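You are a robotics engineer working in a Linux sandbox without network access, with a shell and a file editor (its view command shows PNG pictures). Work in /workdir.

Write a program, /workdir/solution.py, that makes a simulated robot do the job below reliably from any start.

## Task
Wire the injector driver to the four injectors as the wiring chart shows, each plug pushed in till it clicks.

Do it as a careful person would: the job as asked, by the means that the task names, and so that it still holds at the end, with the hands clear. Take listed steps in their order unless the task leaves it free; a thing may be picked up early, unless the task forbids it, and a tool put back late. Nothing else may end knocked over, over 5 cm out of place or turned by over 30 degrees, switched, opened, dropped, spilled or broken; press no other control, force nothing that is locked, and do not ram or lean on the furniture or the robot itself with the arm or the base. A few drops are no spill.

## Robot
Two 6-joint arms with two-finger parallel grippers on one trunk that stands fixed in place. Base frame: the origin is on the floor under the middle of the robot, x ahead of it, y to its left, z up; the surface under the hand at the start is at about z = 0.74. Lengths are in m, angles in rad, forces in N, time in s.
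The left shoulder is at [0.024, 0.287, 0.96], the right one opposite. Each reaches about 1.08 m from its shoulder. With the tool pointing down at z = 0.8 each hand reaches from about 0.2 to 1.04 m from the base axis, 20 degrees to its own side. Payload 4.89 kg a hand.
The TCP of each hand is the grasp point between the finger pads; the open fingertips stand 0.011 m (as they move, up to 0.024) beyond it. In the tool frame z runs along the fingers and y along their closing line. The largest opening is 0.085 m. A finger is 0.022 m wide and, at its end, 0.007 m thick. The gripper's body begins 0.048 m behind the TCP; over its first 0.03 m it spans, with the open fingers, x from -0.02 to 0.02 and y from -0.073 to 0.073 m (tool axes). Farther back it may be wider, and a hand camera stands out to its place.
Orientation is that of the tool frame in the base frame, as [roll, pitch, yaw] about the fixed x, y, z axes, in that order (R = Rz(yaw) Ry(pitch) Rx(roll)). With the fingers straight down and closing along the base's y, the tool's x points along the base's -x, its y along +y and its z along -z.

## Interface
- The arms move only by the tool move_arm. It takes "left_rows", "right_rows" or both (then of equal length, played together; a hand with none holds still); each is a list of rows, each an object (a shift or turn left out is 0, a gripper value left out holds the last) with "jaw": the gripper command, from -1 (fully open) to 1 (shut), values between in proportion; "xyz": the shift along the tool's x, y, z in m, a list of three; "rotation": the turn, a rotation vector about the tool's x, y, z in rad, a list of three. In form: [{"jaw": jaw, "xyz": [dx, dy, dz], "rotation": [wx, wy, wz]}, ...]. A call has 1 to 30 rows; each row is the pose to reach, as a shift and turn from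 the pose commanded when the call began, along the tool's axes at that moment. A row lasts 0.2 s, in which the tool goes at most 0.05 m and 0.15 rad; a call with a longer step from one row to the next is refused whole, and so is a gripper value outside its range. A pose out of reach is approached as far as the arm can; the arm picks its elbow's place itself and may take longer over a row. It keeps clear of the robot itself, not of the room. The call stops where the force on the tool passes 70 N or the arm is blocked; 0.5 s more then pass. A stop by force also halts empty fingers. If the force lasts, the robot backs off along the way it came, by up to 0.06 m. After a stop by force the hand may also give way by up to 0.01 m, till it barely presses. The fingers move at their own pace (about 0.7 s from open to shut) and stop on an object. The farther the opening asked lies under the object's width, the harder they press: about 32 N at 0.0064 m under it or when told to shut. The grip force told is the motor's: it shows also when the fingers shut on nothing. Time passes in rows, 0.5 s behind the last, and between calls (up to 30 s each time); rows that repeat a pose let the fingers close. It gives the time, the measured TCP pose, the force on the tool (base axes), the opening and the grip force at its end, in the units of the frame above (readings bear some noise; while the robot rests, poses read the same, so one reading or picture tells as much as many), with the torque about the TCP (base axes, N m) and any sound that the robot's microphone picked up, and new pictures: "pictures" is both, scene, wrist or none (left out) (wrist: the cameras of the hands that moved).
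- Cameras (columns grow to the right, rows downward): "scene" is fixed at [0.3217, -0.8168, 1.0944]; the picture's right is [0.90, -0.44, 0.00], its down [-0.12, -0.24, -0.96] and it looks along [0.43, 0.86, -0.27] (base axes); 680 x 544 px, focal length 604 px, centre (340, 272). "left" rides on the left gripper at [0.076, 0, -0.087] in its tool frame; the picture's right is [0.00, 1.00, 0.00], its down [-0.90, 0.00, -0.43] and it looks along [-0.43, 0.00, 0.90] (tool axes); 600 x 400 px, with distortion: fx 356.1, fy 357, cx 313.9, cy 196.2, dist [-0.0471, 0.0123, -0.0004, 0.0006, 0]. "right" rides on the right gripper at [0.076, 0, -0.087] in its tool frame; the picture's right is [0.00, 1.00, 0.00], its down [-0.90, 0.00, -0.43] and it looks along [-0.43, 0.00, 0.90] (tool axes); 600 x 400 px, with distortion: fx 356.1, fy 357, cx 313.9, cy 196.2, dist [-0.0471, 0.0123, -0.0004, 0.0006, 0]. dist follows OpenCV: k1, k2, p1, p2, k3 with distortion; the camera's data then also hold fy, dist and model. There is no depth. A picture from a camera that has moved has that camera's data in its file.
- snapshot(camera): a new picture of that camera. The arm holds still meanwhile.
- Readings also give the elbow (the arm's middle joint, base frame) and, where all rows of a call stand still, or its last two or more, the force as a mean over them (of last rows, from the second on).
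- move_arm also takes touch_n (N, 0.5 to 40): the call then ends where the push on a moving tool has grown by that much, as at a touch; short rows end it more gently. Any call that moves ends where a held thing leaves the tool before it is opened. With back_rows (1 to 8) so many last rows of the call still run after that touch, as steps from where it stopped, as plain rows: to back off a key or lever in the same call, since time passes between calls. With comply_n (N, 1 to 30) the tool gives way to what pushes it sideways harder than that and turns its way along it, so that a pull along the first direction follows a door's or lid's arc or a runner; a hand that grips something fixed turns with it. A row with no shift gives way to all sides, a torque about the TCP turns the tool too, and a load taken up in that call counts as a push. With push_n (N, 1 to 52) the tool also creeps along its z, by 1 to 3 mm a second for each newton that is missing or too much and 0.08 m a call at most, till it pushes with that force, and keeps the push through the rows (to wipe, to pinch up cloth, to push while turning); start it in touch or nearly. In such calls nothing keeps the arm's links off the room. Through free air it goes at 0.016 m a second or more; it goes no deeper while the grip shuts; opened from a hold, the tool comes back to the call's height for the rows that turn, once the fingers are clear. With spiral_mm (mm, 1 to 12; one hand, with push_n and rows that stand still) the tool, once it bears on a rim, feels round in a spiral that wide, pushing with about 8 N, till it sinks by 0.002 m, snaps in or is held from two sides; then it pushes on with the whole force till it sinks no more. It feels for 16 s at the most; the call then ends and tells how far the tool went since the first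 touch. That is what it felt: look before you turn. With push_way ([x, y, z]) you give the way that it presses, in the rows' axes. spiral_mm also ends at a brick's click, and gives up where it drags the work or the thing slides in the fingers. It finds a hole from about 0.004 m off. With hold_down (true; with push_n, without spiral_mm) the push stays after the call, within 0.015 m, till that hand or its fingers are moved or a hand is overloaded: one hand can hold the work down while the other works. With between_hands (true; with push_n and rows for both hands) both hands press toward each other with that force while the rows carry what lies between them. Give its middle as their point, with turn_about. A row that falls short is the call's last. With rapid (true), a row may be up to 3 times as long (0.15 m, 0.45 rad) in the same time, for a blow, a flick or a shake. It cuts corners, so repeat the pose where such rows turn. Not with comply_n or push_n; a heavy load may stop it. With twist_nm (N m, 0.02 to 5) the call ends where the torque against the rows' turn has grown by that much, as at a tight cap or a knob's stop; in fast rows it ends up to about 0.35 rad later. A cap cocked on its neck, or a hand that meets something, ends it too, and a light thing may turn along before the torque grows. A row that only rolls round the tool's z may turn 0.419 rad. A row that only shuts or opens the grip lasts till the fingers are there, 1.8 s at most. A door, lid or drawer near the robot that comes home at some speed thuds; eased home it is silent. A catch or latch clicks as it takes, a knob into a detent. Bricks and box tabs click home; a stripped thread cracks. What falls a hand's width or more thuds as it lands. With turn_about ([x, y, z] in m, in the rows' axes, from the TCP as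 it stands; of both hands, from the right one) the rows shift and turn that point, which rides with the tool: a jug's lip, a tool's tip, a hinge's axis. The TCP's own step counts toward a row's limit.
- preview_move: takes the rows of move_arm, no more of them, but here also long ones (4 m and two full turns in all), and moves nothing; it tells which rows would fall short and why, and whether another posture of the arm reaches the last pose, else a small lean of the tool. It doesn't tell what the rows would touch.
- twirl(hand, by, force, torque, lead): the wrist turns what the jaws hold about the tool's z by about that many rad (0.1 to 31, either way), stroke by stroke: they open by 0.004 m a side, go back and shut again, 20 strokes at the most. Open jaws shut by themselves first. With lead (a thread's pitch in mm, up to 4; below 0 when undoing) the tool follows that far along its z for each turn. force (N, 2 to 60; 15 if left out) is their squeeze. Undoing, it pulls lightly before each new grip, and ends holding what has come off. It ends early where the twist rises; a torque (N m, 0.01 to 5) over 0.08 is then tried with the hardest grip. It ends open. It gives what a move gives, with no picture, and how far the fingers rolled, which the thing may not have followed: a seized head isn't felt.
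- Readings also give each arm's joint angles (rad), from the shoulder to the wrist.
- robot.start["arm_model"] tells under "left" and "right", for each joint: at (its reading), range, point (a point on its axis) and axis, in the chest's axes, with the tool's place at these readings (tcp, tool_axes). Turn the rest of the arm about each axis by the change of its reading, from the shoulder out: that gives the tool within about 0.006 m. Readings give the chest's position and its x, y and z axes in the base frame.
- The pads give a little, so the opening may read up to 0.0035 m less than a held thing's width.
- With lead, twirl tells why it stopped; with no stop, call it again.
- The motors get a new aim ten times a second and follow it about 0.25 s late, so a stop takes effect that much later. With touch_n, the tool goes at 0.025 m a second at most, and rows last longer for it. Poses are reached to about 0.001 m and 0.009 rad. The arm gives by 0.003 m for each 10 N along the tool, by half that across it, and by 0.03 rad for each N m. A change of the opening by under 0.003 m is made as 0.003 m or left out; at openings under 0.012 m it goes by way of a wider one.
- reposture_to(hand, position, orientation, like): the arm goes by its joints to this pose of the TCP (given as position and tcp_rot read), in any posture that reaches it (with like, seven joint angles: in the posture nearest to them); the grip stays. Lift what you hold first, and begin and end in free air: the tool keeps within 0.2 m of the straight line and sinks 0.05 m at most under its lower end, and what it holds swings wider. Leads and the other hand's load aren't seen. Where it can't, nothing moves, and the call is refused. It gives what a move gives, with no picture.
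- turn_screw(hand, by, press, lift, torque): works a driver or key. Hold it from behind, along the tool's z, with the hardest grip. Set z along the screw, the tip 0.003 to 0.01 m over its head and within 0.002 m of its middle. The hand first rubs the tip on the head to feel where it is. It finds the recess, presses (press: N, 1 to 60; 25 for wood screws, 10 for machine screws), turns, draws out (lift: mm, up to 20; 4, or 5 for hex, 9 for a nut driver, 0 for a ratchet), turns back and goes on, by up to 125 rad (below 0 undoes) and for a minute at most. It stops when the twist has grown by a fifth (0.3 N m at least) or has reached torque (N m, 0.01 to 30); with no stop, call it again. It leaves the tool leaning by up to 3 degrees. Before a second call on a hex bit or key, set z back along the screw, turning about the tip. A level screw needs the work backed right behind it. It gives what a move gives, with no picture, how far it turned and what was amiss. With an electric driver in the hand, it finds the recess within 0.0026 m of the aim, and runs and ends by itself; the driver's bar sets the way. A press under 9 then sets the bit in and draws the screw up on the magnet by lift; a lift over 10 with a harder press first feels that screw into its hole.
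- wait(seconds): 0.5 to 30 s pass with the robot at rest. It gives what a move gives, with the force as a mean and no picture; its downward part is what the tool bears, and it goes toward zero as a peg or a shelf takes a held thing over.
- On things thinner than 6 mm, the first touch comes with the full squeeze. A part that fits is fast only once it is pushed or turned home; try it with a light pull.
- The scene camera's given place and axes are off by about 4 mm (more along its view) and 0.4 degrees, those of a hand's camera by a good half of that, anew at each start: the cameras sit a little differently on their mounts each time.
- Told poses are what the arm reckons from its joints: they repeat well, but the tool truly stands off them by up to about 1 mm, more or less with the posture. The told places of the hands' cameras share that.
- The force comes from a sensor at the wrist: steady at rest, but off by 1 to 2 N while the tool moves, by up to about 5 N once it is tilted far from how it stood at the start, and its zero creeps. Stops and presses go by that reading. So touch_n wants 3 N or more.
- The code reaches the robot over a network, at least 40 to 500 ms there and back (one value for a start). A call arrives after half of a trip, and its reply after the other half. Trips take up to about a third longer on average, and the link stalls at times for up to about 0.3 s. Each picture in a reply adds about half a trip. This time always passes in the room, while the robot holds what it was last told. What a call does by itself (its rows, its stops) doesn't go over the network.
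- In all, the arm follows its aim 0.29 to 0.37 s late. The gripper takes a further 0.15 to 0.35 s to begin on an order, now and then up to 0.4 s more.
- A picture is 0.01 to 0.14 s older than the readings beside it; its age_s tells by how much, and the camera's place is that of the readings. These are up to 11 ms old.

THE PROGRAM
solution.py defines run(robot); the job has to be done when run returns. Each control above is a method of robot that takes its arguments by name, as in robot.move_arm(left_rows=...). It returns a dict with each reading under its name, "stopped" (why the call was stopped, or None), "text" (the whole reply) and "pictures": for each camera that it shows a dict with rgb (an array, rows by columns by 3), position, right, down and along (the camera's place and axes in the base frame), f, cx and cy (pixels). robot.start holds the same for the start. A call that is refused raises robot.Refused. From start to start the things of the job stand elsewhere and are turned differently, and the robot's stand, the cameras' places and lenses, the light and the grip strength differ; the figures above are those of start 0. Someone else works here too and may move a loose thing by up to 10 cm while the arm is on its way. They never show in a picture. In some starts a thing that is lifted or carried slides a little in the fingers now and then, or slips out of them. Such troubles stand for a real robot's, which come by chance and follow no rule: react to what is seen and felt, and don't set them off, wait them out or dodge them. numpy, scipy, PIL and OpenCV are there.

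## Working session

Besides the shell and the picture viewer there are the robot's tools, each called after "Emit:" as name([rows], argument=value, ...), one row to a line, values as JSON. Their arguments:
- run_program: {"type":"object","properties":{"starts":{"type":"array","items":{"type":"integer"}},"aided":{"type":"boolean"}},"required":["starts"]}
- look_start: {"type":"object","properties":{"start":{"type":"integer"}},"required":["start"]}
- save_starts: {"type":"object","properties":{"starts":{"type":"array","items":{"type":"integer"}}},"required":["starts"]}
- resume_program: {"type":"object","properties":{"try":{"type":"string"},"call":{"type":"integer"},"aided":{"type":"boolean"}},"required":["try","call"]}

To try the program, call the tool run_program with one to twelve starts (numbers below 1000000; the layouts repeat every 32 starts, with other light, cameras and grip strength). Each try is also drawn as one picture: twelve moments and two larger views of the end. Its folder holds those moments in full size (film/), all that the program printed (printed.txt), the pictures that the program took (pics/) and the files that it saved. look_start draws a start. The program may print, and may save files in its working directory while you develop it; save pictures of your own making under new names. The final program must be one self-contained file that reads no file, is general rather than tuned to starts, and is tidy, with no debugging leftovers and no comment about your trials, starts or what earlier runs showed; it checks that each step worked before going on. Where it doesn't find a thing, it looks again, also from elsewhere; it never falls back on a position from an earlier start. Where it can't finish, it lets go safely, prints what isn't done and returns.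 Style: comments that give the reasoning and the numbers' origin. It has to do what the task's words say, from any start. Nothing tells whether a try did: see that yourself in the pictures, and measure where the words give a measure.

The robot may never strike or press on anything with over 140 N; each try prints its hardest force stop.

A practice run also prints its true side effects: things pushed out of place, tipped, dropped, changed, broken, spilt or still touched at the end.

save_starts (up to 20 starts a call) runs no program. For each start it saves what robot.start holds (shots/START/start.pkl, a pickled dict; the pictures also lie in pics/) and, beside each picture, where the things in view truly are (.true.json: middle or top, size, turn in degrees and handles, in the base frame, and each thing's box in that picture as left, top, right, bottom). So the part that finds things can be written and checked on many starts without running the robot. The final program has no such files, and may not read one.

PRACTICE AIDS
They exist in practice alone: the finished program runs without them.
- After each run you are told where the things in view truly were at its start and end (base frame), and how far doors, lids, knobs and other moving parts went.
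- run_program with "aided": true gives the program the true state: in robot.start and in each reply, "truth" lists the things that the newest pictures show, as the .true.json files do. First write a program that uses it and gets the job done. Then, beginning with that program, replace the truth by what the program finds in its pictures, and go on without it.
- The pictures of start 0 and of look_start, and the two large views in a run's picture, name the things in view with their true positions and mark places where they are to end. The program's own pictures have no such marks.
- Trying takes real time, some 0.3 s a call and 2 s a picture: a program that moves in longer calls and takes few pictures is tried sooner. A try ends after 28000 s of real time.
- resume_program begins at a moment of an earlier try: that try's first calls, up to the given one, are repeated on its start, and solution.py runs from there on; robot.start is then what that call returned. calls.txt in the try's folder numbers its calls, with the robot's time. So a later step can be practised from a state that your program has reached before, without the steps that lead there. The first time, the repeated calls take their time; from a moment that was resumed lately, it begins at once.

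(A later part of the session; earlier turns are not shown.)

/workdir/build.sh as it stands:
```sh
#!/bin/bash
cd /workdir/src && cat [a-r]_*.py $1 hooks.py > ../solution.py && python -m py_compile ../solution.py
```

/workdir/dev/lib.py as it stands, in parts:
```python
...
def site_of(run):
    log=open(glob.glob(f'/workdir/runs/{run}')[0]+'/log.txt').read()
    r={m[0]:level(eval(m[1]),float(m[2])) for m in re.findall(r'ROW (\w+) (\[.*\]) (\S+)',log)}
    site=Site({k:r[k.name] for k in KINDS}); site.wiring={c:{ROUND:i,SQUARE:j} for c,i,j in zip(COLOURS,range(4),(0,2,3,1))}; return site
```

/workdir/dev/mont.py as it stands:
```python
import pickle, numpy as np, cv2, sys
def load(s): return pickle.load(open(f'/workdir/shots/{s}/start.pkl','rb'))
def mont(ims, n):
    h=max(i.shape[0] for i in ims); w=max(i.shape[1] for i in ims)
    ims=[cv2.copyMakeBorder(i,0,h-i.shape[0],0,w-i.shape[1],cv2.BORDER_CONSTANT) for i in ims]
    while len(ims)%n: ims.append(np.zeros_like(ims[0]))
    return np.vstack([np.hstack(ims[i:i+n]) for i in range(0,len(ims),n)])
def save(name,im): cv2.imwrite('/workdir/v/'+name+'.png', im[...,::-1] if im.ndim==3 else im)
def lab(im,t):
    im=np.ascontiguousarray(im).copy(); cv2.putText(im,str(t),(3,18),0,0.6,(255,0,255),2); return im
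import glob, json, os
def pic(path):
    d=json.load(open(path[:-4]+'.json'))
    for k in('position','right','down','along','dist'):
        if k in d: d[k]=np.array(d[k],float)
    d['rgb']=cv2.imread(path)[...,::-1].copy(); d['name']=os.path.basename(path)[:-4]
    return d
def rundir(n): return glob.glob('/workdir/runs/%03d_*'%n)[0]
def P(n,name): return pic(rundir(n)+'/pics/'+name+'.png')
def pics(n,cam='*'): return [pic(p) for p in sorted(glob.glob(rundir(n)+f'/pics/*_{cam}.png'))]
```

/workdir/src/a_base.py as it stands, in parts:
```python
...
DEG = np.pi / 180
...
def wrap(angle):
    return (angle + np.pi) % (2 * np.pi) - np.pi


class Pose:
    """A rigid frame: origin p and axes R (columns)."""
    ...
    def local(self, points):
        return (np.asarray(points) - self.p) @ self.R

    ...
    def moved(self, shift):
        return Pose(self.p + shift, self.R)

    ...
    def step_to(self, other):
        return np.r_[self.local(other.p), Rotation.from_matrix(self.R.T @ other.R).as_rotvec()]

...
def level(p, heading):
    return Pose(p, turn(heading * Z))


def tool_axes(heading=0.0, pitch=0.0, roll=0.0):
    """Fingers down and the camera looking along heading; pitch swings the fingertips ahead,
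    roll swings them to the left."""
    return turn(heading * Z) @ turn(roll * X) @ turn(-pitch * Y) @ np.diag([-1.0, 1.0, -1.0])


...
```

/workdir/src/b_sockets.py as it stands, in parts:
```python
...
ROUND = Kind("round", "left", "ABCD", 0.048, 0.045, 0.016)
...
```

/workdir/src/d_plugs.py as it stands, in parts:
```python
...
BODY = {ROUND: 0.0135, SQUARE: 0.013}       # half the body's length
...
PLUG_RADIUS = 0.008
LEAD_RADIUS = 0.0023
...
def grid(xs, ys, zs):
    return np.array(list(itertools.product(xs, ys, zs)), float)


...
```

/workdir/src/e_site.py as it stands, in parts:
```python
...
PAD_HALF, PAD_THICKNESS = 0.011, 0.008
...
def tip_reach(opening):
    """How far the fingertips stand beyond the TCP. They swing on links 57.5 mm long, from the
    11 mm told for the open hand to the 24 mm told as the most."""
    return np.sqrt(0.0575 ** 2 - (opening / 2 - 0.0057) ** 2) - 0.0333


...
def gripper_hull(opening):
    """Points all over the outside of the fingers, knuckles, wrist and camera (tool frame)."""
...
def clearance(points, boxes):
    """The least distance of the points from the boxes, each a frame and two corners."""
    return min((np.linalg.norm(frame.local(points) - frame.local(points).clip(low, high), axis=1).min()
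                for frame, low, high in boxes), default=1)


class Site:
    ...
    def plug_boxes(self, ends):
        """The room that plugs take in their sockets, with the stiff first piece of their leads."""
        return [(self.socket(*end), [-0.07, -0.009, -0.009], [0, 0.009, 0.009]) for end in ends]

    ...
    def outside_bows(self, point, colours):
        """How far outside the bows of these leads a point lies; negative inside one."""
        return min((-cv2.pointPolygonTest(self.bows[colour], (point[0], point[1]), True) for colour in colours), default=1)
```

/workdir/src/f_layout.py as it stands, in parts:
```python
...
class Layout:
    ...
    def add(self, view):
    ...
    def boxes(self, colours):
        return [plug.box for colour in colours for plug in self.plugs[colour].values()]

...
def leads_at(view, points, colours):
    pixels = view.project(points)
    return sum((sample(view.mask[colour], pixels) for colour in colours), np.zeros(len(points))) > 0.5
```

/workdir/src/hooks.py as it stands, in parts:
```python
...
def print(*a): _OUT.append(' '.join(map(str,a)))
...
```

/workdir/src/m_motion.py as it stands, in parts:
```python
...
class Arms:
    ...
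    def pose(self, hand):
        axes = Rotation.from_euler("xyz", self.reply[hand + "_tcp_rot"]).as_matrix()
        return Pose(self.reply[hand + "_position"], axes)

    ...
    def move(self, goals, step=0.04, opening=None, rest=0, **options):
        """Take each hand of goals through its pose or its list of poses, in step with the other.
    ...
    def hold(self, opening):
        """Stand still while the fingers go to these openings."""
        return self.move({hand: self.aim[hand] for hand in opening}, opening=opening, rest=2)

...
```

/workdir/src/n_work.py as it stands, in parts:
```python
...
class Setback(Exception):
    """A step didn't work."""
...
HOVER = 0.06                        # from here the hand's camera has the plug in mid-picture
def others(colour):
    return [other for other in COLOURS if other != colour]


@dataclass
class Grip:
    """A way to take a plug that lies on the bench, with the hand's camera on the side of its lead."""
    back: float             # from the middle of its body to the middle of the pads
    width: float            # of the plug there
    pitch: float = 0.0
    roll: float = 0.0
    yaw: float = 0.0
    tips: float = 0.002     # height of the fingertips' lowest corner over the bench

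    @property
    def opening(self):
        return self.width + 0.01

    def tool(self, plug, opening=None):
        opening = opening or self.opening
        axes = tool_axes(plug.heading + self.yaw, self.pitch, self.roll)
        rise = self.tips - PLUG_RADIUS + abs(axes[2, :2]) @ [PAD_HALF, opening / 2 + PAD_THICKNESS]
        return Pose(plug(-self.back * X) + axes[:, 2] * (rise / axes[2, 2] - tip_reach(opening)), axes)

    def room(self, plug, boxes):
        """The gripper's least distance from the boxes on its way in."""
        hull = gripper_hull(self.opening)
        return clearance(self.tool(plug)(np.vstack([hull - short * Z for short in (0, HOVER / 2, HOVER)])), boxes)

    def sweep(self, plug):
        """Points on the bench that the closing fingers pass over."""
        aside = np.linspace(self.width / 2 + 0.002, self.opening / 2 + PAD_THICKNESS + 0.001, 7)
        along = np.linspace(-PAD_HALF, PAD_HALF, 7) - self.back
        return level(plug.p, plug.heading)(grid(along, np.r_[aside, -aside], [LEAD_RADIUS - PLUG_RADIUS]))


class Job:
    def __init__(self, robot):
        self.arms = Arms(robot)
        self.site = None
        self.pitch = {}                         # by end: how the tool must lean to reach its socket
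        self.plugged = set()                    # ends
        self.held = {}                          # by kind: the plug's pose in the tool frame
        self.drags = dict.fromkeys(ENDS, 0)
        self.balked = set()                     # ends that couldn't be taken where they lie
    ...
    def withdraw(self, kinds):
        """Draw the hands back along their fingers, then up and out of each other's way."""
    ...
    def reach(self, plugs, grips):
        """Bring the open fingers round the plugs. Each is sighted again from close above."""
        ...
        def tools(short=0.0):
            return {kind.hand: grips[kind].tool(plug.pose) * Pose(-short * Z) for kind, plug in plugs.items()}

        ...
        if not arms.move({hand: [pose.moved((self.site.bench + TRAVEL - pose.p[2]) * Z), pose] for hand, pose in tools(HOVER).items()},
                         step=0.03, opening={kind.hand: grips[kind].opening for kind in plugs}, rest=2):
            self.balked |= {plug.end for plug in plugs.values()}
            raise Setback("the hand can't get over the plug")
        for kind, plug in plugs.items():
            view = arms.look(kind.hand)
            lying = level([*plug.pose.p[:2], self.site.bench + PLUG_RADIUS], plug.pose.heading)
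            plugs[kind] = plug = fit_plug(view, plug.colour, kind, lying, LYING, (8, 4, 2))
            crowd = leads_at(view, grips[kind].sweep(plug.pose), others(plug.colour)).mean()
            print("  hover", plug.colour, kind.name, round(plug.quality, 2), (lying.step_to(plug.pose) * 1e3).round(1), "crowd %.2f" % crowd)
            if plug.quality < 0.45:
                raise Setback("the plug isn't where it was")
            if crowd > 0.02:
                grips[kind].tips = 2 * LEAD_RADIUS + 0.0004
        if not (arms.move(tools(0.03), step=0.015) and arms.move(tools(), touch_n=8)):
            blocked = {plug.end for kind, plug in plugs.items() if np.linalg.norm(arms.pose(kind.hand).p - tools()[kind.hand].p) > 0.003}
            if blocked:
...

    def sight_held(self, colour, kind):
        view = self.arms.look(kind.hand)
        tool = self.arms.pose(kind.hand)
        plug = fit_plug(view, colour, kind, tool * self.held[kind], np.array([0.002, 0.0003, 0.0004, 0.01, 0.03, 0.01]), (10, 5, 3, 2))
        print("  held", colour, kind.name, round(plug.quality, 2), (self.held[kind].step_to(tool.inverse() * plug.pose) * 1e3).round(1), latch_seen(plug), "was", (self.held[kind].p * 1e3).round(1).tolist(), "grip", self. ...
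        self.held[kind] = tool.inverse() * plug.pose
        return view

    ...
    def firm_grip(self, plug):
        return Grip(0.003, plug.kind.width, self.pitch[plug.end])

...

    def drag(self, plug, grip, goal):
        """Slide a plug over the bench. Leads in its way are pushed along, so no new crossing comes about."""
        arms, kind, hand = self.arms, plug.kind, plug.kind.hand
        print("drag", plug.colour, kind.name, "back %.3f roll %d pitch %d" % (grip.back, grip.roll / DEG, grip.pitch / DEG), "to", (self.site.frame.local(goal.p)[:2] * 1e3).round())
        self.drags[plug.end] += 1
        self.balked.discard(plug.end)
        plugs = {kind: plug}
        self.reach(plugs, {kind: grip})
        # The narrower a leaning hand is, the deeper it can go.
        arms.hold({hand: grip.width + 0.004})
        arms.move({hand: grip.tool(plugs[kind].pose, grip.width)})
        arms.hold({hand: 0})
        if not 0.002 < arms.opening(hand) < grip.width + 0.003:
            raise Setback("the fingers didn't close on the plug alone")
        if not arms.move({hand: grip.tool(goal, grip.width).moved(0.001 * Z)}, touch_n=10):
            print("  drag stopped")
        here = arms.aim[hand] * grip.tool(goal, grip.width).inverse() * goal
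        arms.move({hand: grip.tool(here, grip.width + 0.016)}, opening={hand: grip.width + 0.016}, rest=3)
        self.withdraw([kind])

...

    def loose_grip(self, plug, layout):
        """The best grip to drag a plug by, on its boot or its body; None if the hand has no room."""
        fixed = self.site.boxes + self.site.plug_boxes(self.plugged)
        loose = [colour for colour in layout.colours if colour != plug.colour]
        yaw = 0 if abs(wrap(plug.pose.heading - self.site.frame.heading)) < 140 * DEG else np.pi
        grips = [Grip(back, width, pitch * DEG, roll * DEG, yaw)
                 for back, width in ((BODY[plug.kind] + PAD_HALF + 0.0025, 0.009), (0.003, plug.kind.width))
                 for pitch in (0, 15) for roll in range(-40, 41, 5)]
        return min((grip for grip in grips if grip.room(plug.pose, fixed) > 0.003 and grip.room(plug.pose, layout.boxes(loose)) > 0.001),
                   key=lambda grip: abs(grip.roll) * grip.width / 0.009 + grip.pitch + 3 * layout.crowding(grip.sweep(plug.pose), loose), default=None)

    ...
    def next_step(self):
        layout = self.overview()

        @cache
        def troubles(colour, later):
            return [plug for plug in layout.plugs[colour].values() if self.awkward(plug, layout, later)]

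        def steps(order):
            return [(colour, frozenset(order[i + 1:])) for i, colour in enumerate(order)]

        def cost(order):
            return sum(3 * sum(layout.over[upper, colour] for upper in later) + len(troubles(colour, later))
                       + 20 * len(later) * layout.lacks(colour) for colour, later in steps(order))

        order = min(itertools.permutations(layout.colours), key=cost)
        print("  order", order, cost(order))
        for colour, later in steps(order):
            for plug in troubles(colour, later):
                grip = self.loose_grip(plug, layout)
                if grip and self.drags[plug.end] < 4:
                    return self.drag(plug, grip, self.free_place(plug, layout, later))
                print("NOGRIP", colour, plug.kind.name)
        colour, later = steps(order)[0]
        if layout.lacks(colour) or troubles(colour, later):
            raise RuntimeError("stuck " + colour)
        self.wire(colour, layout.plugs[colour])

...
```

```bash
cd /workdir; cat > dev/lg.sh <<'E'
#!/bin/bash
grep -v '^  #\|seated\|socket\|mount\|ROW\|  tug\|  over\|  lies' /workdir/runs/$1/log.txt | tr -s ' ' | cut -c1-${2:-150}
E
chmod +x dev/lg.sh; dev/lg.sh 010_start7; echo; grep -v 'view\|look_from' runs/010_start0/log.txt | sed -n '/^drag/,$p' | tr -s ' ' | cut -c1-200 | head -32; echo; dev/lg.sh 010_start1 | grep -v '^ '
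```

```text
 pitch [0, 0, 0, 0, 0, 0, 0, 0]
 order ('green', 'red', 'blue', 'yellow') 2
drag green square back 0.026 roll 0 pitch 0 to [-110. -220.]
 hover green square 0.93 [-0.4 -2. 0.3 3.6 -6. -4.4] crowd 0.00
 order ('green', 'red', 'blue', 'yellow') 1
drag red square back 0.026 roll 0 pitch 0 to [-185. -280.]
 hover red square 0.95 [ 1.1 -1.2 -0.4 -1.3 -4.4 4.5] crowd 0.13
 order ('green', 'red', 'blue', 'yellow') 4
drag green round back 0.027 roll 29 pitch 0 to [-185. 235.]
 hover green round 0.83 [-0.5 0. 0.2 0. 42.1 37.5] crowd 0.00
SETBACK the fingers didn't close on the plug alone
 order ('green', 'red', 'blue', 'yellow') 3
 hover green square 0.91 [-0.1 -1. 0.3 -2.7 -5.9 7.3] crowd 0.00
 hover green round 0.86 [-0.1 -0.3 -0.1 -0.2 41.6 7.7] crowd 0.18
SETBACK something is in the fingers' way
 order ('green', 'red', 'blue', 'yellow') 5
drag green square back 0.026 roll 0 pitch 0 to [-125. -310.]
 hover green square 0.91 [-0.7 -1.3 0.3 -2.7 -7.3 10.5] crowd 0.00
 order ('green', 'red', 'blue', 'yellow') 4
drag green round back 0.027 roll 29 pitch 0 to [-185. 235.]
 hover green round 0.85 [-0.3 -0.4 0. -2. 34.3 31. ] crowd 0.00
SETBACK the fingers didn't close on the plug alone
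 order ('green', 'red', 'blue', 'yellow') 3
 hover green square 0.93 [-0. -2.1 0.2 -2.7 -3. 0.8] crowd 0.00
 hover green round 0.86 [-0.3 0.2 -0. -0.1 31.2 9.4] crowd 0.28
SETBACK something is in the fingers' way
 order ('green', 'red', 'blue', 'yellow') 5
drag green square back 0.026 roll 0 pitch 0 to [-125. -310.]
 hover green square 0.93 [ 0.2 -1.6 0.3 2.6 -3.4 1.8] crowd 0.00
 order ('green', 'red', 'blue', 'yellow') 4
drag green round back 0.027 roll 29 pitch 0 to [-185. 235.]
 hover green round 0.87 [-0.3 -0.9 0.1 -0.9 46.1 33.6] crowd 0.03
SETBACK the fingers didn't close on the plug alone
 order ('green', 'red', 'blue', 'yellow') 3
 hover green square 0.93 [-0.6 -1.6 0.2 2.2 -4. -4.3] crowd 0.00
 hover green round 0.88 [-0.4 0.1 -0.1 -0.2 35.2 7.3] crowd 0.26
SETBACK something is in the fingers' way
END 0 setbacks 6 drags 7

drag green square back 0.026 roll 25 pitch 0 to [-110. -205.]
 #22 t29 reach | l [689.8 271.0 1013.8] e[-0.5 0.4 0.1] a3 F[0.2 0.3 -0.8] w85.2
 #23 t33 reach | r [751.3 -239.2 826.5] e[0.1 0.4 0.0] a2 F[-1.4 1.1 0.0] w19.6
 hover green square 0.81 [ -0. -1.3 -0.3 5.8 10.2 -19.8] crowd 0.00
 #25 t35 reach | r [763.2 -238.6 799.5] e[0.1 0.3 0.4] a2 F[-1.8 0.5 0.0] w19.6
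 #26 t37 reach | r [775.6 -238.6 772.3] e[-0.1 0.2 0.4] a2 F[-2.1 1.1 0.7] w19.6
 #27 t38 drag | r [775.5 -238.6 772.2] e[-0.2 0.2 0.3] a2 F[-2.0 1.1 0.7] w13.6
 #28 t40 drag | r [776.6 -239.1 770.0] e[-0.1 -0.3 0.1] a2 F[-1.6 1.2 0.2] w13.6
 #29 t41 drag | r [776.4 -238.6 772.6] e[-0.3 0.2 2.7] a5 F[-2.6 1.5 3.2] w0.0
SETBACK the fingers didn't close on the plug alone
 #30 t44 let_go | r [776.3 -238.6 772.8] e[-0.4 0.2 2.9] a2 F[-1.6 0.3 -0.3] w28.0 | l [689.8 271.0 1013.7] e[-0.5 0.4 -0.0] a2 F[-0.2 -0.3 -1.0] w85.2
 #31 t48 withdraw | r [730.0 -409.4 1014.0] e[-0.4 0.0 0.3] a3 F[-0.7 0.6 0.1] w28.0 | l [730.0 271.2 1014.4] e[-0.3 0.6 0.7] a2 F[0.2 -0.1 -0.2] w85.2
 over {('red', 'blue'): 2}
 lies red square [ -99. -144.] -105 q1.00 True round [-216. 335.] 101 q0.87 False
 lies yellow square [-228. -277.] -91 q0.93 True round [-211. 241.] 87 q0.95 False
 lies green square [ -24. -197.] -88 q1.00 True round [-30. 321.] 89 q0.89 False
 lies blue square [-175. -164.] -98 q0.99 True round [-114. 349.] 83 q0.91 False
 order ('red', 'yellow', 'green', 'blue') 1
drag green square back 0.026 roll 25 pitch 0 to [-110. -205.]
 #38 t57 reach | l [690.0 270.7 1013.6] e[-0.3 0.1 -0.1] a2 F[0.1 0.4 -1.0] w85.2
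 #39 t61 reach | r [754.3 -241.0 826.5] e[0.4 0.2 0.1] a3 F[-1.6 0.7 0.3] w19.6
 hover green square 0.83 [ -0.1 -1.1 -0.3 6.7 4.5 -19.4] crowd 0.00
 #41 t63 reach | r [766.0 -240.1 798.8] e[0.0 0.2 -0.2] a4 F[-1.5 0.6 0.2] w19.6
 #42 t65 reach | r [778.6 -240.1 771.9] e[-0.0 0.1 0.1] a3 F[-1.6 0.8 -0.3] w19.6
 #43 t66 drag | r [778.5 -240.0 771.9] e[-0.1 0.2 0.1] a3 F[-1.7 0.9 -0.2] w13.6
 #44 t67 drag | r [779.4 -240.6 770.1] e[-0.2 -0.4 0.3] a3 F[-2.2 1.2 0.6] w13.6
 #45 t69 drag | r [778.7 -239.8 772.3] e[-0.9 0.4 2.5] a2 F[-3.4 1.9 4.3] w0.0
SETBACK the fingers didn't close on the plug alone
 #46 t72 let_go | r [778.6 -239.9 772.5] e[-1.0 0.3 2.7] a3 F[-1.7 0.3 0.4] w28.0 | l [690.0 270.6 1013.6] e[-0.3 0.0 -0.1] a3 F[0.2 0.0 -0.6] w85.2
 #47 t76 withdraw | r [730.3 -409.5 1014.1] e[-0.1 -0.1 0.4] a1 F[0.1 0.9 -0.5] w28.0 | l [730.2 271.0 1014.0] e[-0.1 0.4 0.3] a3 F[0.2 -0.2 -0.5] w85.2
 over {('red', 'blue'): 2}
 lies red square [ -99. -144.] -105 q1.00 True round [-216. 335.] 101 q0.86 False

drag green square back 0.026 roll 20 pitch 0 to [-125. -235.]
SETBACK the fingers didn't close on the plug alone
drag green square back 0.026 roll 20 pitch 0 to [-125. -250.]
drag red square back 0.026 roll 0 pitch 0 to [-185. -160.]
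drag blue round back 0.027 roll -14 pitch 0 to [-185. 205.]
SETBACK the fingers didn't close on the plug alone
drag blue round back 0.027 roll -20 pitch 0 to [-185. 205.]
SETBACK the fingers didn't close on the plug alone
drag blue round back 0.027 roll -20 pitch 0 to [-185. 205.]
SETBACK the fingers didn't close on the plug alone
drag blue round back 0.027 roll -20 pitch 0 to [-185. 205.]
SETBACK the fingers didn't close on the plug alone
NOGRIP blue round
NOGRIP blue round
NOGRIP blue round
NOGRIP blue round
GAVE UP stuck blue
```

```bash
cd /workdir; for s in 9 7 1; do grep -A6 '^drag' runs/010_start$s/log.txt | grep '^drag' >/dev/null; grep '^drag\| drag |' runs/010_start$s/log.txt | tr -s ' ' | cut -c1-140 | head -18; done; grep -n 'view.*reach' runs/010_start0/log.txt | head -3;  grep 'held\|  in \|tug' runs/010_start9/log.txt | tr -s ' '; grep seated runs/010_start9/log.txt | tail -8
```

```text
drag blue round back 0.027 roll 0 pitch 0 to [-110. 265.]
 #27 t51 drag | l [764.5 84.2 767.6] e[0.6 0.1 0.1] a2 F[0.1 -0.0 0.1] w12.7
 #28 t52 drag | l [764.5 84.3 767.6] e[0.6 0.2 -0.1] a2 F[0.0 -0.2 0.1] w12.7
 #29 t54 drag | l [764.5 84.2 767.6] e[0.6 0.1 -0.1] a2 F[0.1 -0.1 0.2] w8.7
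 #30 t56 drag | l [755.6 118.8 767.8] e[0.1 -0.5 0.0] a8 F[0.0 -0.5 -0.3] w8.7
 #31 t59 drag | l [755.7 118.8 767.6] e[0.2 -0.5 0.2] a6 F[0.1 -0.3 -0.2] w25.3
drag green square back 0.026 roll 10 pitch 0 to [-110. -205.]
 #44 t86 drag | r [801.6 -274.1 769.6] e[0.1 0.4 0.4] a4 F[-0.2 0.7 0.1] w12.7
 #45 t87 drag | r [802.1 -275.0 768.8] e[0.5 -0.5 0.4] a4 F[-0.3 0.6 0.5] w12.7
 #46 t89 drag | r [802.0 -274.8 768.9] e[0.4 -0.3 0.5] a4 F[-0.2 0.7 0.4] w9.1
 #47 t92 drag | r [751.7 -297.6 769.6] e[0.2 -0.4 0.0] a5 F[0.5 0.6 -0.3] w9.1
 #48 t94 drag | r [751.7 -297.7 770.6] e[0.3 -0.5 -0.0] a5 F[0.2 0.4 -0.0] w25.3
drag blue round back 0.027 roll 0 pitch 0 to [-110. 265.]
 #61 t121 drag | l [757.3 117.7 767.8] e[0.7 -0.4 0.2] a2 F[0.0 -0.4 0.1] w12.7
 #62 t122 drag | l [757.3 117.7 767.8] e[0.7 -0.4 0.1] a2 F[0.1 -0.5 0.2] w12.7
 #63 t124 drag | l [757.3 117.7 767.8] e[0.7 -0.4 0.1] a2 F[-0.0 -0.4 0.0] w8.4
 #64 t126 drag | l [755.9 119.3 767.9] e[0.4 0.0 0.1] a1 F[-0.1 -0.9 0.2] w8.4
 #65 t128 drag | l [755.8 119.3 767.9] e[0.3 0.0 0.5] a1 F[-0.0 -0.4 -0.3] w25.3
drag green square back 0.026 roll 0 pitch 0 to [-110. -220.]
 #27 t37 drag | r [783.1 -196.0 767.1] e[0.1 0.3 0.3] a3 F[-0.5 0.2 -0.1] w12.8
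 #28 t38 drag | r [783.0 -196.0 767.1] e[-0.0 0.3 0.2] a3 F[-0.6 0.3 -0.2] w12.8
 #29 t40 drag | r [783.0 -196.0 767.0] e[-0.0 0.3 0.1] a3 F[-0.5 0.2 -0.1] w9.2
 #30 t43 drag | r [754.7 -213.1 767.8] e[0.4 0.1 -0.0] a3 F[-0.2 0.5 -0.6] w9.2
 #31 t45 drag | r [754.7 -213.1 767.8] e[0.4 0.1 0.4] a3 F[-0.1 0.4 -0.4] w24.8
drag red square back 0.026 roll 0 pitch 0 to [-185. -280.]
 #44 t68 drag | r [730.4 -166.0 769.3] e[-0.4 0.2 0.1] a6 F[-0.4 -0.5 0.1] w13.6
 #45 t69 drag | r [730.4 -166.0 769.2] e[-0.4 0.2 -0.1] a6 F[-0.4 -0.5 0.0] w13.6
 #46 t71 drag | r [730.4 -166.0 769.2] e[-0.4 0.2 -0.1] a6 F[-0.4 -0.6 -0.1] w9.2
 #47 t76 drag | r [679.3 -272.4 770.3] e[-0.0 0.8 -0.5] a5 F[0.1 0.6 -0.9] w9.2
 #48 t78 drag | r [679.3 -272.4 770.4] e[-0.0 0.8 -0.0] a5 F[-0.1 0.2 -0.8] w24.4
drag green round back 0.027 roll 29 pitch 0 to [-185. 235.]
 #61 t100 drag | l [682.6 149.5 773.8] e[-0.3 0.2 0.2] a4 F[0.2 0.7 1.1] w12.8
 #62 t101 drag | l [681.7 149.4 771.2] e[0.1 0.3 0.0] a4 F[0.6 1.0 1.2] w12.8
 #63 t103 drag | l [681.9 149.3 771.5] e[0.3 0.2 0.3] a4 F[0.9 0.9 2.3] w0.0
drag green square back 0.026 roll 0 pitch 0 to [-125. -310.]
 #90 t149 drag | r [723.6 -308.4 766.6] e[-0.3 -0.2 -0.2] a9 F[0.1 -0.4 0.3] w13.2
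drag green square back 0.026 roll 20 pitch 0 to [-125. -235.]
 #27 t45 drag | r [811.0 -258.8 774.2] e[0.3 -0.5 0.2] a2 F[-0.8 -0.7 1.4] w13.3
 #28 t46 drag | r [811.7 -257.8 772.2] e[0.4 0.5 -0.2] a2 F[-0.6 -1.0 1.2] w13.5
 #29 t48 drag | r [811.3 -257.5 774.1] e[-0.0 0.8 1.7] a3 F[-1.2 -0.2 3.5] w0.0
drag green square back 0.026 roll 20 pitch 0 to [-125. -250.]
 #43 t75 drag | r [815.2 -259.9 771.3] e[0.5 0.1 0.1] a2 F[-0.9 -0.9 1.1] w13.5
 #44 t76 drag | r [816.2 -260.4 769.4] e[0.9 -0.4 -0.1] a2 F[-0.9 -0.9 0.9] w13.5
 #45 t78 drag | r [816.0 -260.2 769.7] e[0.7 -0.2 0.2] a2 F[-0.8 -0.7 1.0] w8.8
 #46 t83 drag | r [732.5 -292.9 770.4] e[0.6 0.3 -0.2] a4 F[-0.3 -0.9 1.0] w8.8
 #47 t85 drag | r [731.1 -293.2 772.8] e[0.0 0.0 -0.2] a4 F[-0.5 -0.8 1.0] w25.2
drag red square back 0.026 roll 0 pitch 0 to [-185. -160.]
 #60 t110 drag | r [734.5 -187.2 769.0] e[0.8 0.0 -0.2] a3 F[-0.2 -0.3 0.1] w13.3
 #61 t111 drag | r [734.5 -187.2 769.0] e[0.8 0.0 -0.3] a3 F[0.0 -0.3 0.0] w13.3
 #62 t113 drag | r [734.5 -187.2 768.9] e[0.8 0.0 -0.4] a3 F[-0.2 -0.3 0.0] w9.1
 #63 t116 drag | r [680.3 -203.0 770.5] e[0.8 0.3 -0.3] a7 F[-0.2 -0.1 0.0] w9.1
 #64 t118 drag | r [680.2 -202.8 770.5] e[0.7 0.5 0.1] a8 F[-0.2 -0.2 0.2] w24.4
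drag blue round back 0.027 roll -14 pitch 0 to [-185. 205.]
 #77 t143 drag | l [820.5 46.4 771.2] e[0.1 0.7 0.1] a3 F[-0.4 -0.1 0.1] w12.7
36:  #24 [view 13 right reach]
61:  #40 [view 18 right reach]
86:  #56 [view 23 right reach]
 #86 [view 30 right sight_held]
 held red square 0.7 [ 0.2 -0.2 -0.4 5.5 -9.3 -7.3] True was [-3.1, -0.0, 21.4] grip 43.1
 in [ 0.9 -0.2 -1.1 -2.2 5.7 -2. ] 11 heard: snap
 tug [-0.1 -0.1 -0.3] [ 1.1 0.2 -2.1] true [-2.5, 0.1, 20.4]
 #99 [view 31 left sight_held]
 held red round 0.62 [ 0.5 -0.2 -0.1 -1.5 35.9 -6.7] False was [-3.3, 0.0, 18.0] grip 42.5
 in [ 0.8 -0.6 -0.9 2.1 7.9 1.4] 10 heard: snap
 tug [-0. -0. -0.2] [ 1.2 0.3 -0.9] true [-3.1, 0.4, 17.0]
 #132 [view 40 right sight_held]
 held blue square 0.71 [ 0.1 -0.3 -0.5 6.3 6.4 -9.9] True was [-3.6, -0.0, 17.4] grip 42.8
 in [-1. -0.3 0.1 -0.3 6.4 -4.7] 11 heard: snap
 tug [ 0. 0. -0.2] [-1.5 -0.4 0.3] true [-4.7, 0.0, 17.8]
 #144 [view 41 left sight_held]
 held blue round 0.58 [-0.2 -0. 0.1 -0.6 47.8 -1.5] False was [-2.2, 0.0, 18.9] grip 43.0
 in [ 0.2 -0.1 0. 1. 9.1 -1.5] 10 heard: snap
 tug [ 0. 0.1 -0.2] [ 1.2 0. -0.1] true [-1.8, -0.0, 18.6]
 #177 [view 50 right sight_held]
 held green square 0.68 [ 0.2 -0.3 -0.6 7.2 -12.4 -7.2] True was [-3.0, -0.0, 17.6] grip 42.8
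 in [ 0.3 -0.5 -0.6 -1.5 10.6 -1.9] 10 heard: snap
 tug [ 0.1 0. -0.2] [ 2.1 -1.4 -0.7] true [-2.9, 0.2, 17.5]
 #190 [view 51 left sight_held]
 held green round 0.58 [ 0.1 -0.1 -0. -0.8 46.1 -3.6] False was [-2.9, 0.0, 17.5] grip 42.9
 in [ 0.4 -0.1 -0.7 2.8 4.1 -3.7] 11 heard: snap
 tug [-0. 0.1 -0.2] [-0.8 -0.4 0.1] true [-2.7, -0.1, 16.5]
 #223 [view 60 right sight_held]
 held yellow square 0.65 [ 0.4 -0.2 -0.5 8.2 -17.5 -7.7] True was [-3.2, -0.0, 17.6] grip 43.1
 in [ 0.7 -0.3 -1. 1.5 10.4 0.6] 9 heard: snap
 tug [-0. -0. -0.2] [-0.2 -1.4 -0.6] true [-3.0, 0.1, 16.8]
 #236 [view 61 left sight_held]
 held yellow round 0.65 [ 0.3 -0.2 -0.1 -1.6 34.4 -5.4] False was [-2.5, 0.0, 17.3] grip 42.9
 in [ 1. -0.4 -1. -2. 11.3 -4.6] 10 heard: snap
 tug [ 0. 0. -0.2] [-1.2 -0.7 -0.4] true [-1.8, 0.2, 16.2]
  seated red square 0.93 [ 0.8 -0.1 -0.2]
  seated red round 0.83 [ 0.2 -0.6 -0.3]
  seated yellow square 0.96 [ 0.2 -0.1 -0.3]
  seated yellow round 0.87 [ 0.2 -0.4 -0.3]
  seated green square 0.94 [ 0.5  0.  -0.3]
  seated green round 0.87 [ 0.1 -0.2 -0.1]
  seated blue square 0.92 [-0.4 -0.2 -0.2]
  seated blue round 0.86 [ 0.1 -0.1  0. ]
```

```bash
cd /workdir/src && cat > ../dev/ed.py <<'E'
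import re
class F:
    def __init__(s,p): s.p='/workdir/src/'+p; s.t=open(s.p).read()
    def rep(s,a,b):
        assert s.t.count(a)==1,(s.t.count(a),a); s.t=s.t.replace(a,b); s.w()
    def span(s,a,b,new):
        i=s.t.index(a); j=s.t.index(b,i+1); s.t=s.t[:i]+new+s.t[j:]; s.w()
    def fn(s,new):
        "replace the def with the same name and indentation"
        m=re.search(r'^( *)def (\w+)\(',new,re.M); ind,name=m.groups()
        i=re.search(r'^%sdef %s\('%(ind,name),s.t,re.M).start()
        n=re.compile(r'^ {0,%d}\S'%len(ind),re.M).search(s.t,s.t.index('\n',i)); j=n.start() if n else len(s.t)
        tail=s.t[i:j][len(s.t[i:j].rstrip('\n')):]
        s.t=s.t[:i]+new.strip('\n')+tail+s.t[j:]; s.w()
    def w(s): open(s.p,'w').write(s.t)
E
cd ../dev && python - <<'E'
from ed import F
f=F('n_work.py')
f.span('@dataclass\nclass Grip','class Job','''@dataclass
class Grip:
    """A way to take a plug that lies on the bench."""
    width: float        # of the plug between the pads
    depth: float        # how far the fingertips reach past its axis
    pitch: float
    yaw: float = 0.0    # of the tool against the plug; at 0 the camera is over the lead
    back: float = 0.0   # from the middle of the body to the middle of the pads

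    @property
    def opening(self):
        return self.width + 0.009

    def tool(self, plug):
        axes = tool_axes(plug.heading + self.yaw, self.pitch)
        return Pose(plug(-self.back * X) + axes[:, 2] * (self.depth - tip_reach(self.width)), axes)

    def room(self, plug, boxes):
        """The gripper's least distance from the boxes on its way in."""
        hull = gripper_hull(self.opening)
        return clearance(self.tool(plug)(np.vstack([hull - short * Z for short in (0, HOVER / 2, HOVER)])), boxes)


def side_grip(kind, pitch, tips=0.002):
    """The firm grip, with the lowest corner of the fingertips this high over the bench. The pads
    sit a little back, so that the hand stays off the socket's face when the plug is home."""
    return Grip(kind.width, (PLUG_RADIUS - tips - PAD_HALF * np.sin(pitch)) / np.cos(pitch), pitch, back=0.003)


def end_grip(kind, pitch, yaw):
    """A pinch on the two ends of the body, above the nose and the boot. It is good enough to slide
    a plug, and needs no room beside it."""
    return Grip(2 * BODY[kind], -0.0045, pitch, yaw)


def sweep(plug):
    """Points beside a plug where a lead would come under the fingers of the side grip."""
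    aside = np.linspace(0.01, 0.022, 7)
    return level(plug.p, plug.heading)(grid(np.linspace(-0.014, 0.008, 7), np.r_[aside, -aside], [LEAD_RADIUS - PLUG_RADIUS]))


''')
f.span('            crowd = leads_at','    def sight_held','''            crowd = leads_at(view, sweep(plug.pose), others(plug.colour)).mean()
            print("  hover", plug.colour, kind.name, round(plug.quality, 2), (lying.step_to(plug.pose) * 1e3).round(1), "crowd %.2f" % crowd)
            if plug.quality < 0.45:
                raise Setback("the plug isn't where it was")
            if crowd > 0.02 and not grips[kind].yaw:
                grips[kind] = side_grip(kind, grips[kind].pitch, 2 * LEAD_RADIUS + 0.0004)
        arms.move(tools(0.025), step=0.015)
        for kind, plug in plugs.items():
            goal = tools()[kind.hand]
            arms.move({kind.hand: goal}, touch_n=8)
            if np.linalg.norm(arms.pose(kind.hand).p - goal.p) > 0.003:
                self.balked.add(plug.end)
                raise Setback("something is in the fingers' way")

''')
f.rep("return Grip(0.003, plug.kind.width, self.pitch[plug.end])","return side_grip(plug.kind, self.pitch[plug.end])")
f.fn('''    def drag(self, plug, grip, goal):
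        """Slide a plug over the bench. Leads in its way are pushed along, so no new crossing comes about."""
        arms, kind, hand = self.arms, plug.kind, plug.kind.hand
        print("drag", plug.colour, kind.name, "yaw %d pitch %d" % (grip.yaw / DEG, grip.pitch / DEG), (self.site.frame.local(plug.pose.p)[:2] * 1e3).round(), "to", (self.site.frame.local(goal.p)[:2] * 1e3).round())
        self.drags[plug.end] += 1
        self.balked.discard(plug.end)
        self.reach({kind: plug}, {kind: grip})
        arms.hold({hand: 0})
        if abs(arms.opening(hand) - grip.width) > 0.004:
            raise Setback("the fingers didn't close on the plug alone")
        if not arms.move({hand: grip.tool(goal).moved(0.001 * Z)}, touch_n=10):
            print("  drag stopped")
        arms.hold({hand: grip.opening})
        self.withdraw([kind])
''')
f.fn('''    def loose_grip(self, plug, layout):
        """The best grip to drag a plug by; None if the hand has no room."""
        fixed = self.site.boxes + self.site.plug_boxes(self.plugged)
        loose = layout.boxes(colour for colour in layout.colours if colour != plug.colour)
        grips = [end_grip(plug.kind, pitch * DEG, yaw * DEG) for pitch in (10, 20, 30, 0, -15, -30) for yaw in (-90, 90)]
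        grips += [side_grip(plug.kind, pitch * DEG) for pitch in (0, 15, 30)]
        return next((grip for grip in grips
                     if abs(wrap(plug.pose.heading + grip.yaw - self.site.frame.heading)) < 120 * DEG
                     and grip.room(plug.pose, fixed) > 0.004 and grip.room(plug.pose, loose) > 0.001), None)
''')
f.rep('''            for plug in troubles(colour, later):
''','''            for plug in troubles(colour, later):
                if colour != order[0] and self.site.outside_bows(plug.pose.p, order[:1]) > 0.08:
                    continue
''')
E
cat > t9.py <<'E'
from lib import *
site=site_of('010_start9')
pl=site.frame*level([-.11,.265,.008],np.pi/2)
for p in(0,10,20):
  g=side_grip(ROUND,p*DEG); print(g.room(pl,site.boxes),g.room(pl,site.plug_boxes([('red',ROUND)])))
E
python t9.py; grep 'pitch \[\|lies blue' ../runs/010_start9/log.txt; ../build.sh
```

```text
0.0469065309142769 0.011093139732955217
0.045971229501577865 0.003165925086704798
0.04467353308455818 0.0
  pitch [0, 0, 0, 0, 0, 0, 0, 5]
  lies blue square [-132. -284.] -89 q1.00 True round [-98. 229.] 84 q0.99 False
  lies blue square [-134. -253.] -94 q0.98 True round [-107.  264.] 89 q0.97 False
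  lies blue square [-135. -252.] -92 q0.99 True round [-107.  263.] 89 q0.96 False
  lies blue square [-134. -251.] -92 q1.00 True round [-109.  265.] 89 q0.99 False
  lies blue square [-134. -251.] -92 q1.00 True round [-109.  265.] 89 q0.97 False
```

Emit:
run_program(starts=[7,0,1])

```text
start 7: the program ran to its end; ended at 346 s after 243 calls; force stops 0; side effects: none; picture: runs/011_start7/film.png
truly, at the start (base frame, m): red injector lead middle [0.759, 0.063, 0.743]; red round plug middle [0.774, 0.32, 0.748], turned -4.0 degrees; red square plug middle [0.734, -0.191, 0.748], turned 173.0 degrees; yellow injector lead middle [0.682, -0.051, 0.743]; yellow round plug middle [0.639, 0.202, 0.748], turned 7.0 degrees; yellow square plug middle [0.728, -0.303, 0.748], turned -172.0 degrees; green injector lead middle [0.696, 0.016, 0.746]; green round plug middle [0.65, 0.262, 0.748], turned 0.0 degrees; green square plug middle [0.79, -0.22, 0.748], turned -163.0 degrees; blue injector lead middle [0.693, 0.043, 0.744]; blue round plug middle [0.725, 0.297, 0.748], turned -2.0 degrees; blue square plug middle [0.67, -0.211, 0.748], turned -175.0 degrees; yellow inlet cap middle [0.783, 0.565, 0.749], turned -90.0 degrees; red outlet cap middle [0.725, 0.62, 0.752], turned -90.0 degrees; red outlet cap middle [0.783, 0.62, 0.752], turned -90.0 degrees; brass restrictor middle [0.858, 0.589, 0.757], turned -90.0 degrees
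truly, at the end (base frame, m): red injector lead middle [0.744, 0.059, 0.786]; red round plug middle [0.851, 0.202, 0.784], turned -90.0 degrees; red square plug middle [0.85, -0.079, 0.868], turned -90.0 degrees; yellow injector lead middle [0.754, -0.018, 0.799]; yellow round plug middle [0.851, 0.154, 0.784], turned -90.0 degrees; yellow square plug middle [0.851, -0.187, 0.868], turned -91.0 degrees; green injector lead middle [0.759, -0.075, 0.792]; green round plug middle [0.85, 0.106, 0.784], turned -90.0 degrees; green square plug middle [0.851, -0.241, 0.868], turned -91.0 degrees; blue injector lead middle [0.731, -0.044, 0.785]; blue round plug middle [0.85, 0.058, 0.784], turned -90.0 degrees; blue square plug middle [0.851, -0.133, 0.868], turned -90.0 degrees; wiring chart middle [1.102, -0.053, 0.873], turned -102.0 degrees
END 8 setbacks 0 drags 2 | cpu 16

start 0: the program ran to its end; ended at 349 s after 245 calls; force stops 0; side effects: none; picture: runs/011_start0/film.png
truly, at the start (base frame, m): red injector lead middle [0.679, 0.026, 0.744]; red round plug middle [0.598, 0.265, 0.748], turned 12.0 degrees; red square plug middle [0.715, -0.212, 0.748], turned 164.0 degrees; yellow injector lead middle [0.595, -0.088, 0.743]; yellow round plug middle [0.603, 0.17, 0.748], turned -2.0 degrees; yellow square plug middle [0.586, -0.344, 0.748], turned 178.0 degrees; green injector lead middle [0.786, -0.007, 0.743]; green round plug middle [0.784, 0.251, 0.748], turned 0.0 degrees; green square plug middle [0.787, -0.264, 0.748], turned -180.0 degrees; blue injector lead middle [0.672, 0.023, 0.743]; blue round plug middle [0.7, 0.279, 0.748], turned -7.0 degrees; blue square plug middle [0.639, -0.232, 0.748], turned 173.0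 degrees
truly, at the end (base frame, m): red injector lead middle [0.698, 0.005, 0.781]; red round plug middle [0.801, 0.152, 0.784], turned -90.0 degrees; red square plug middle [0.801, -0.129, 0.868], turned -90.0 degrees; yellow injector lead middle [0.705, -0.067, 0.797]; yellow round plug middle [0.801, 0.104, 0.784], turned -90.0 degrees; yellow square plug middle [0.801, -0.237, 0.868], turned -91.0 degrees; green injector lead middle [0.705, -0.123, 0.799]; green round plug middle [0.801, 0.056, 0.784], turned -90.0 degrees; green square plug middle [0.8, -0.29, 0.868], turned -91.0 degrees; blue injector lead middle [0.679, -0.093, 0.789]; blue round plug middle [0.801, 0.008, 0.784], turned -90.0 degrees; blue square plug middle [0.801, -0.183, 0.868], turned -90.0 degrees; wiring chart middle [1.087, -0.083, 0.873], turned -79.0 degrees
END 8 setbacks 0 drags 1 | cpu 16

start 1: the program ran to its end; ended at 388 s after 241 calls; force stops 0; side effects: none; picture: runs/011_start1/film.png
truly, at the start (base frame, m): red injector lead middle [0.766, 0.043, 0.743]; red round plug middle [0.796, 0.298, 0.748], turned -7.0 degrees; red square plug middle [0.734, -0.212, 0.748], turned 178.0 degrees; yellow injector lead middle [0.608, -0.054, 0.743]; yellow round plug middle [0.604, 0.204, 0.748], turned 1.0 degrees; yellow square plug middle [0.61, -0.311, 0.748], turned -179.0 degrees; green injector lead middle [0.761, -0.043, 0.745]; green round plug middle [0.727, 0.197, 0.748], turned -17.0 degrees; green square plug middle [0.819, -0.284, 0.748], turned 176.0 degrees; blue injector lead middle [0.807, -0.165, 0.743]; blue round plug middle [0.833, 0.092, 0.748], turned -6.0 degrees; blue square plug middle [0.781, -0.42, 0.748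], turned 174.0 degrees
truly, at the end (base frame, m): red injector lead middle [0.745, 0.01, 0.786]; red round plug middle [0.851, 0.152, 0.784], turned -90.0 degrees; red square plug middle [0.85, -0.129, 0.868], turned -90.0 degrees; yellow injector lead middle [0.752, -0.067, 0.8]; yellow round plug middle [0.851, 0.104, 0.785], turned -89.0 degrees; yellow square plug middle [0.85, -0.237, 0.868], turned -90.0 degrees; green injector lead middle [0.764, -0.139, 0.782]; green round plug middle [0.845, 0.079, 0.748], turned -35.0 degrees; green square plug middle [0.851, -0.291, 0.868], turned -91.0 degrees; blue injector lead middle [0.716, -0.122, 0.743]; blue round plug middle [0.705, 0.133, 0.748], turned -10.0 degrees; blue square plug middle [0.756, -0.375, 0.748], turned -171.0 degrees
GAVE UP stuck green | cpu 21
```

```bash
cd /workdir; for s in 7 0 1; do echo == $s; grep '^[a-zA-Z]\| drag |\|order\|!! [^h]' runs/011_start$s/log.txt | tr -s ' ' | cut -c1-170 | head -30; done
```

```text
== 7
 order ('green', 'red', 'blue', 'yellow') 2
drag green square yaw 90 pitch 10 [ -72. -202.] to [-110. -220.]
 #27 t37 drag | r [786.8 -222.7 776.7] e[-0.0 -0.2 0.4] a5 F[-0.7 0.7 0.2] w26.0
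 #28 t40 drag | r [750.1 -238.9 777.5] e[0.1 0.8 0.2] a4 F[-0.3 0.5 -0.3] w26.0
 #29 t41 drag | r [750.1 -238.9 777.5] e[0.1 0.8 0.2] a4 F[-0.3 0.6 -0.1] w34.8
 order ('green', 'red', 'blue', 'yellow') 1
drag red square yaw 90 pitch 10 [-130. -173.] to [-185. -250.]
 #42 t60 drag | r [730.0 -191.7 776.0] e[0.2 0.2 0.2] a3 F[-0.7 -0.7 0.6] w26.0
 #43 t64 drag | r [675.1 -269.9 777.7] e[0.1 -0.2 0.4] a4 F[0.1 0.5 -0.5] w26.0
 #44 t66 drag | r [675.1 -269.9 777.7] e[0.1 -0.2 0.4] a2 F[-0.2 0.3 -0.6] w34.8
 order ('green', 'blue', 'yellow', 'red') 3
 order ('blue', 'yellow', 'red') 3
 order ('yellow', 'red') 0
 order ('red',) 0
END 8 setbacks 0 drags 2
== 0
 order ('red', 'yellow', 'green', 'blue') 1
 order ('yellow', 'green', 'blue') 1
drag green square yaw 90 pitch 20 [ -27. -196.] to [-110. -190.]
 #80 t118 drag | r [777.7 -264.7 775.8] e[0.2 0.1 0.4] a4 F[-1.5 0.3 1.3] w26.0
 #81 t123 drag | r [695.1 -259.5 776.4] e[-0.0 0.1 0.0] a4 F[-0.4 0.9 -0.1] w26.0
 #82 t124 drag | r [695.2 -259.5 776.4] e[0.1 0.1 0.0] a4 F[-0.6 0.9 0.0] w34.8
 order ('green', 'yellow', 'blue') 0
 order ('yellow', 'blue') 0
 order ('blue',) 0
END 8 setbacks 0 drags 1
== 1
 order ('yellow', 'green', 'red', 'blue') 3
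drag green square yaw 90 pitch 10 [ -45. -215.] to [-125. -235.]
 #27 t45 drag | r [815.1 -284.6 776.7] e[0.8 -0.3 0.1] a3 F[-0.5 -0.6 1.1] w26.0
 #28 t49 drag | r [734.7 -305.0 778.5] e[-0.0 -0.1 1.0] a2 F[-0.2 -0.6 0.6] w26.0
 #29 t51 drag | r [734.7 -304.9 778.4] e[-0.0 -0.0 0.9] a2 F[-0.3 -0.5 0.5] w34.8
 order ('yellow', 'green', 'red', 'blue') 8
drag red square yaw 90 pitch 10 [-136. -142.] to [-185. -160.]
 #42 t73 drag | r [723.9 -211.6 776.4] e[0.2 0.0 0.5] a3 F[-0.8 -0.7 1.8] w26.0
 #43 t76 drag | r [674.9 -230.0 777.5] e[0.3 -0.1 0.0] a2 F[-0.4 -0.3 0.4] w26.0
 #44 t78 drag | r [675.0 -230.0 777.5] e[0.4 -0.1 0.0] a2 F[-0.4 0.1 0.4] w34.8
 order ('yellow', 'green', 'red', 'blue') 7
drag blue round yaw -90 pitch 10 [-31. 142.] to [-185. 205.]
 #57 t100 drag | l [827.2 73.6 777.2] e[-0.0 0.9 0.4] a3 F[-0.1 -0.5 0.3] w25.2
 #58 t107 drag | l [674.9 136.1 778.0] e[0.7 1.0 0.6] a3 F[0.7 -0.7 -0.1] w25.2
 #59 t109 drag | l [674.3 135.5 777.8] e[0.1 0.4 0.4] a3 F[0.2 -0.2 -0.0] w35.9
 order ('green', 'red', 'yellow', 'blue') 6
 #124 t214 bring | l [845.0 56.5 809.7] e[-1.4 0.9 -0.2] a4 F[-0.9 0.3 -0.3] w0.0 !! stopped in row 1 (left hand): the held thing left the tool; the commanded pose is now
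SETBACK the round plug isn't properly in the fingers
 order ('red', 'yellow', 'green', 'blue') 1
NOGRIP green round
 order ('yellow', 'green', 'blue') 1
NOGRIP green round
 order ('green', 'blue') 1
NOGRIP green round
GAVE UP stuck green
```

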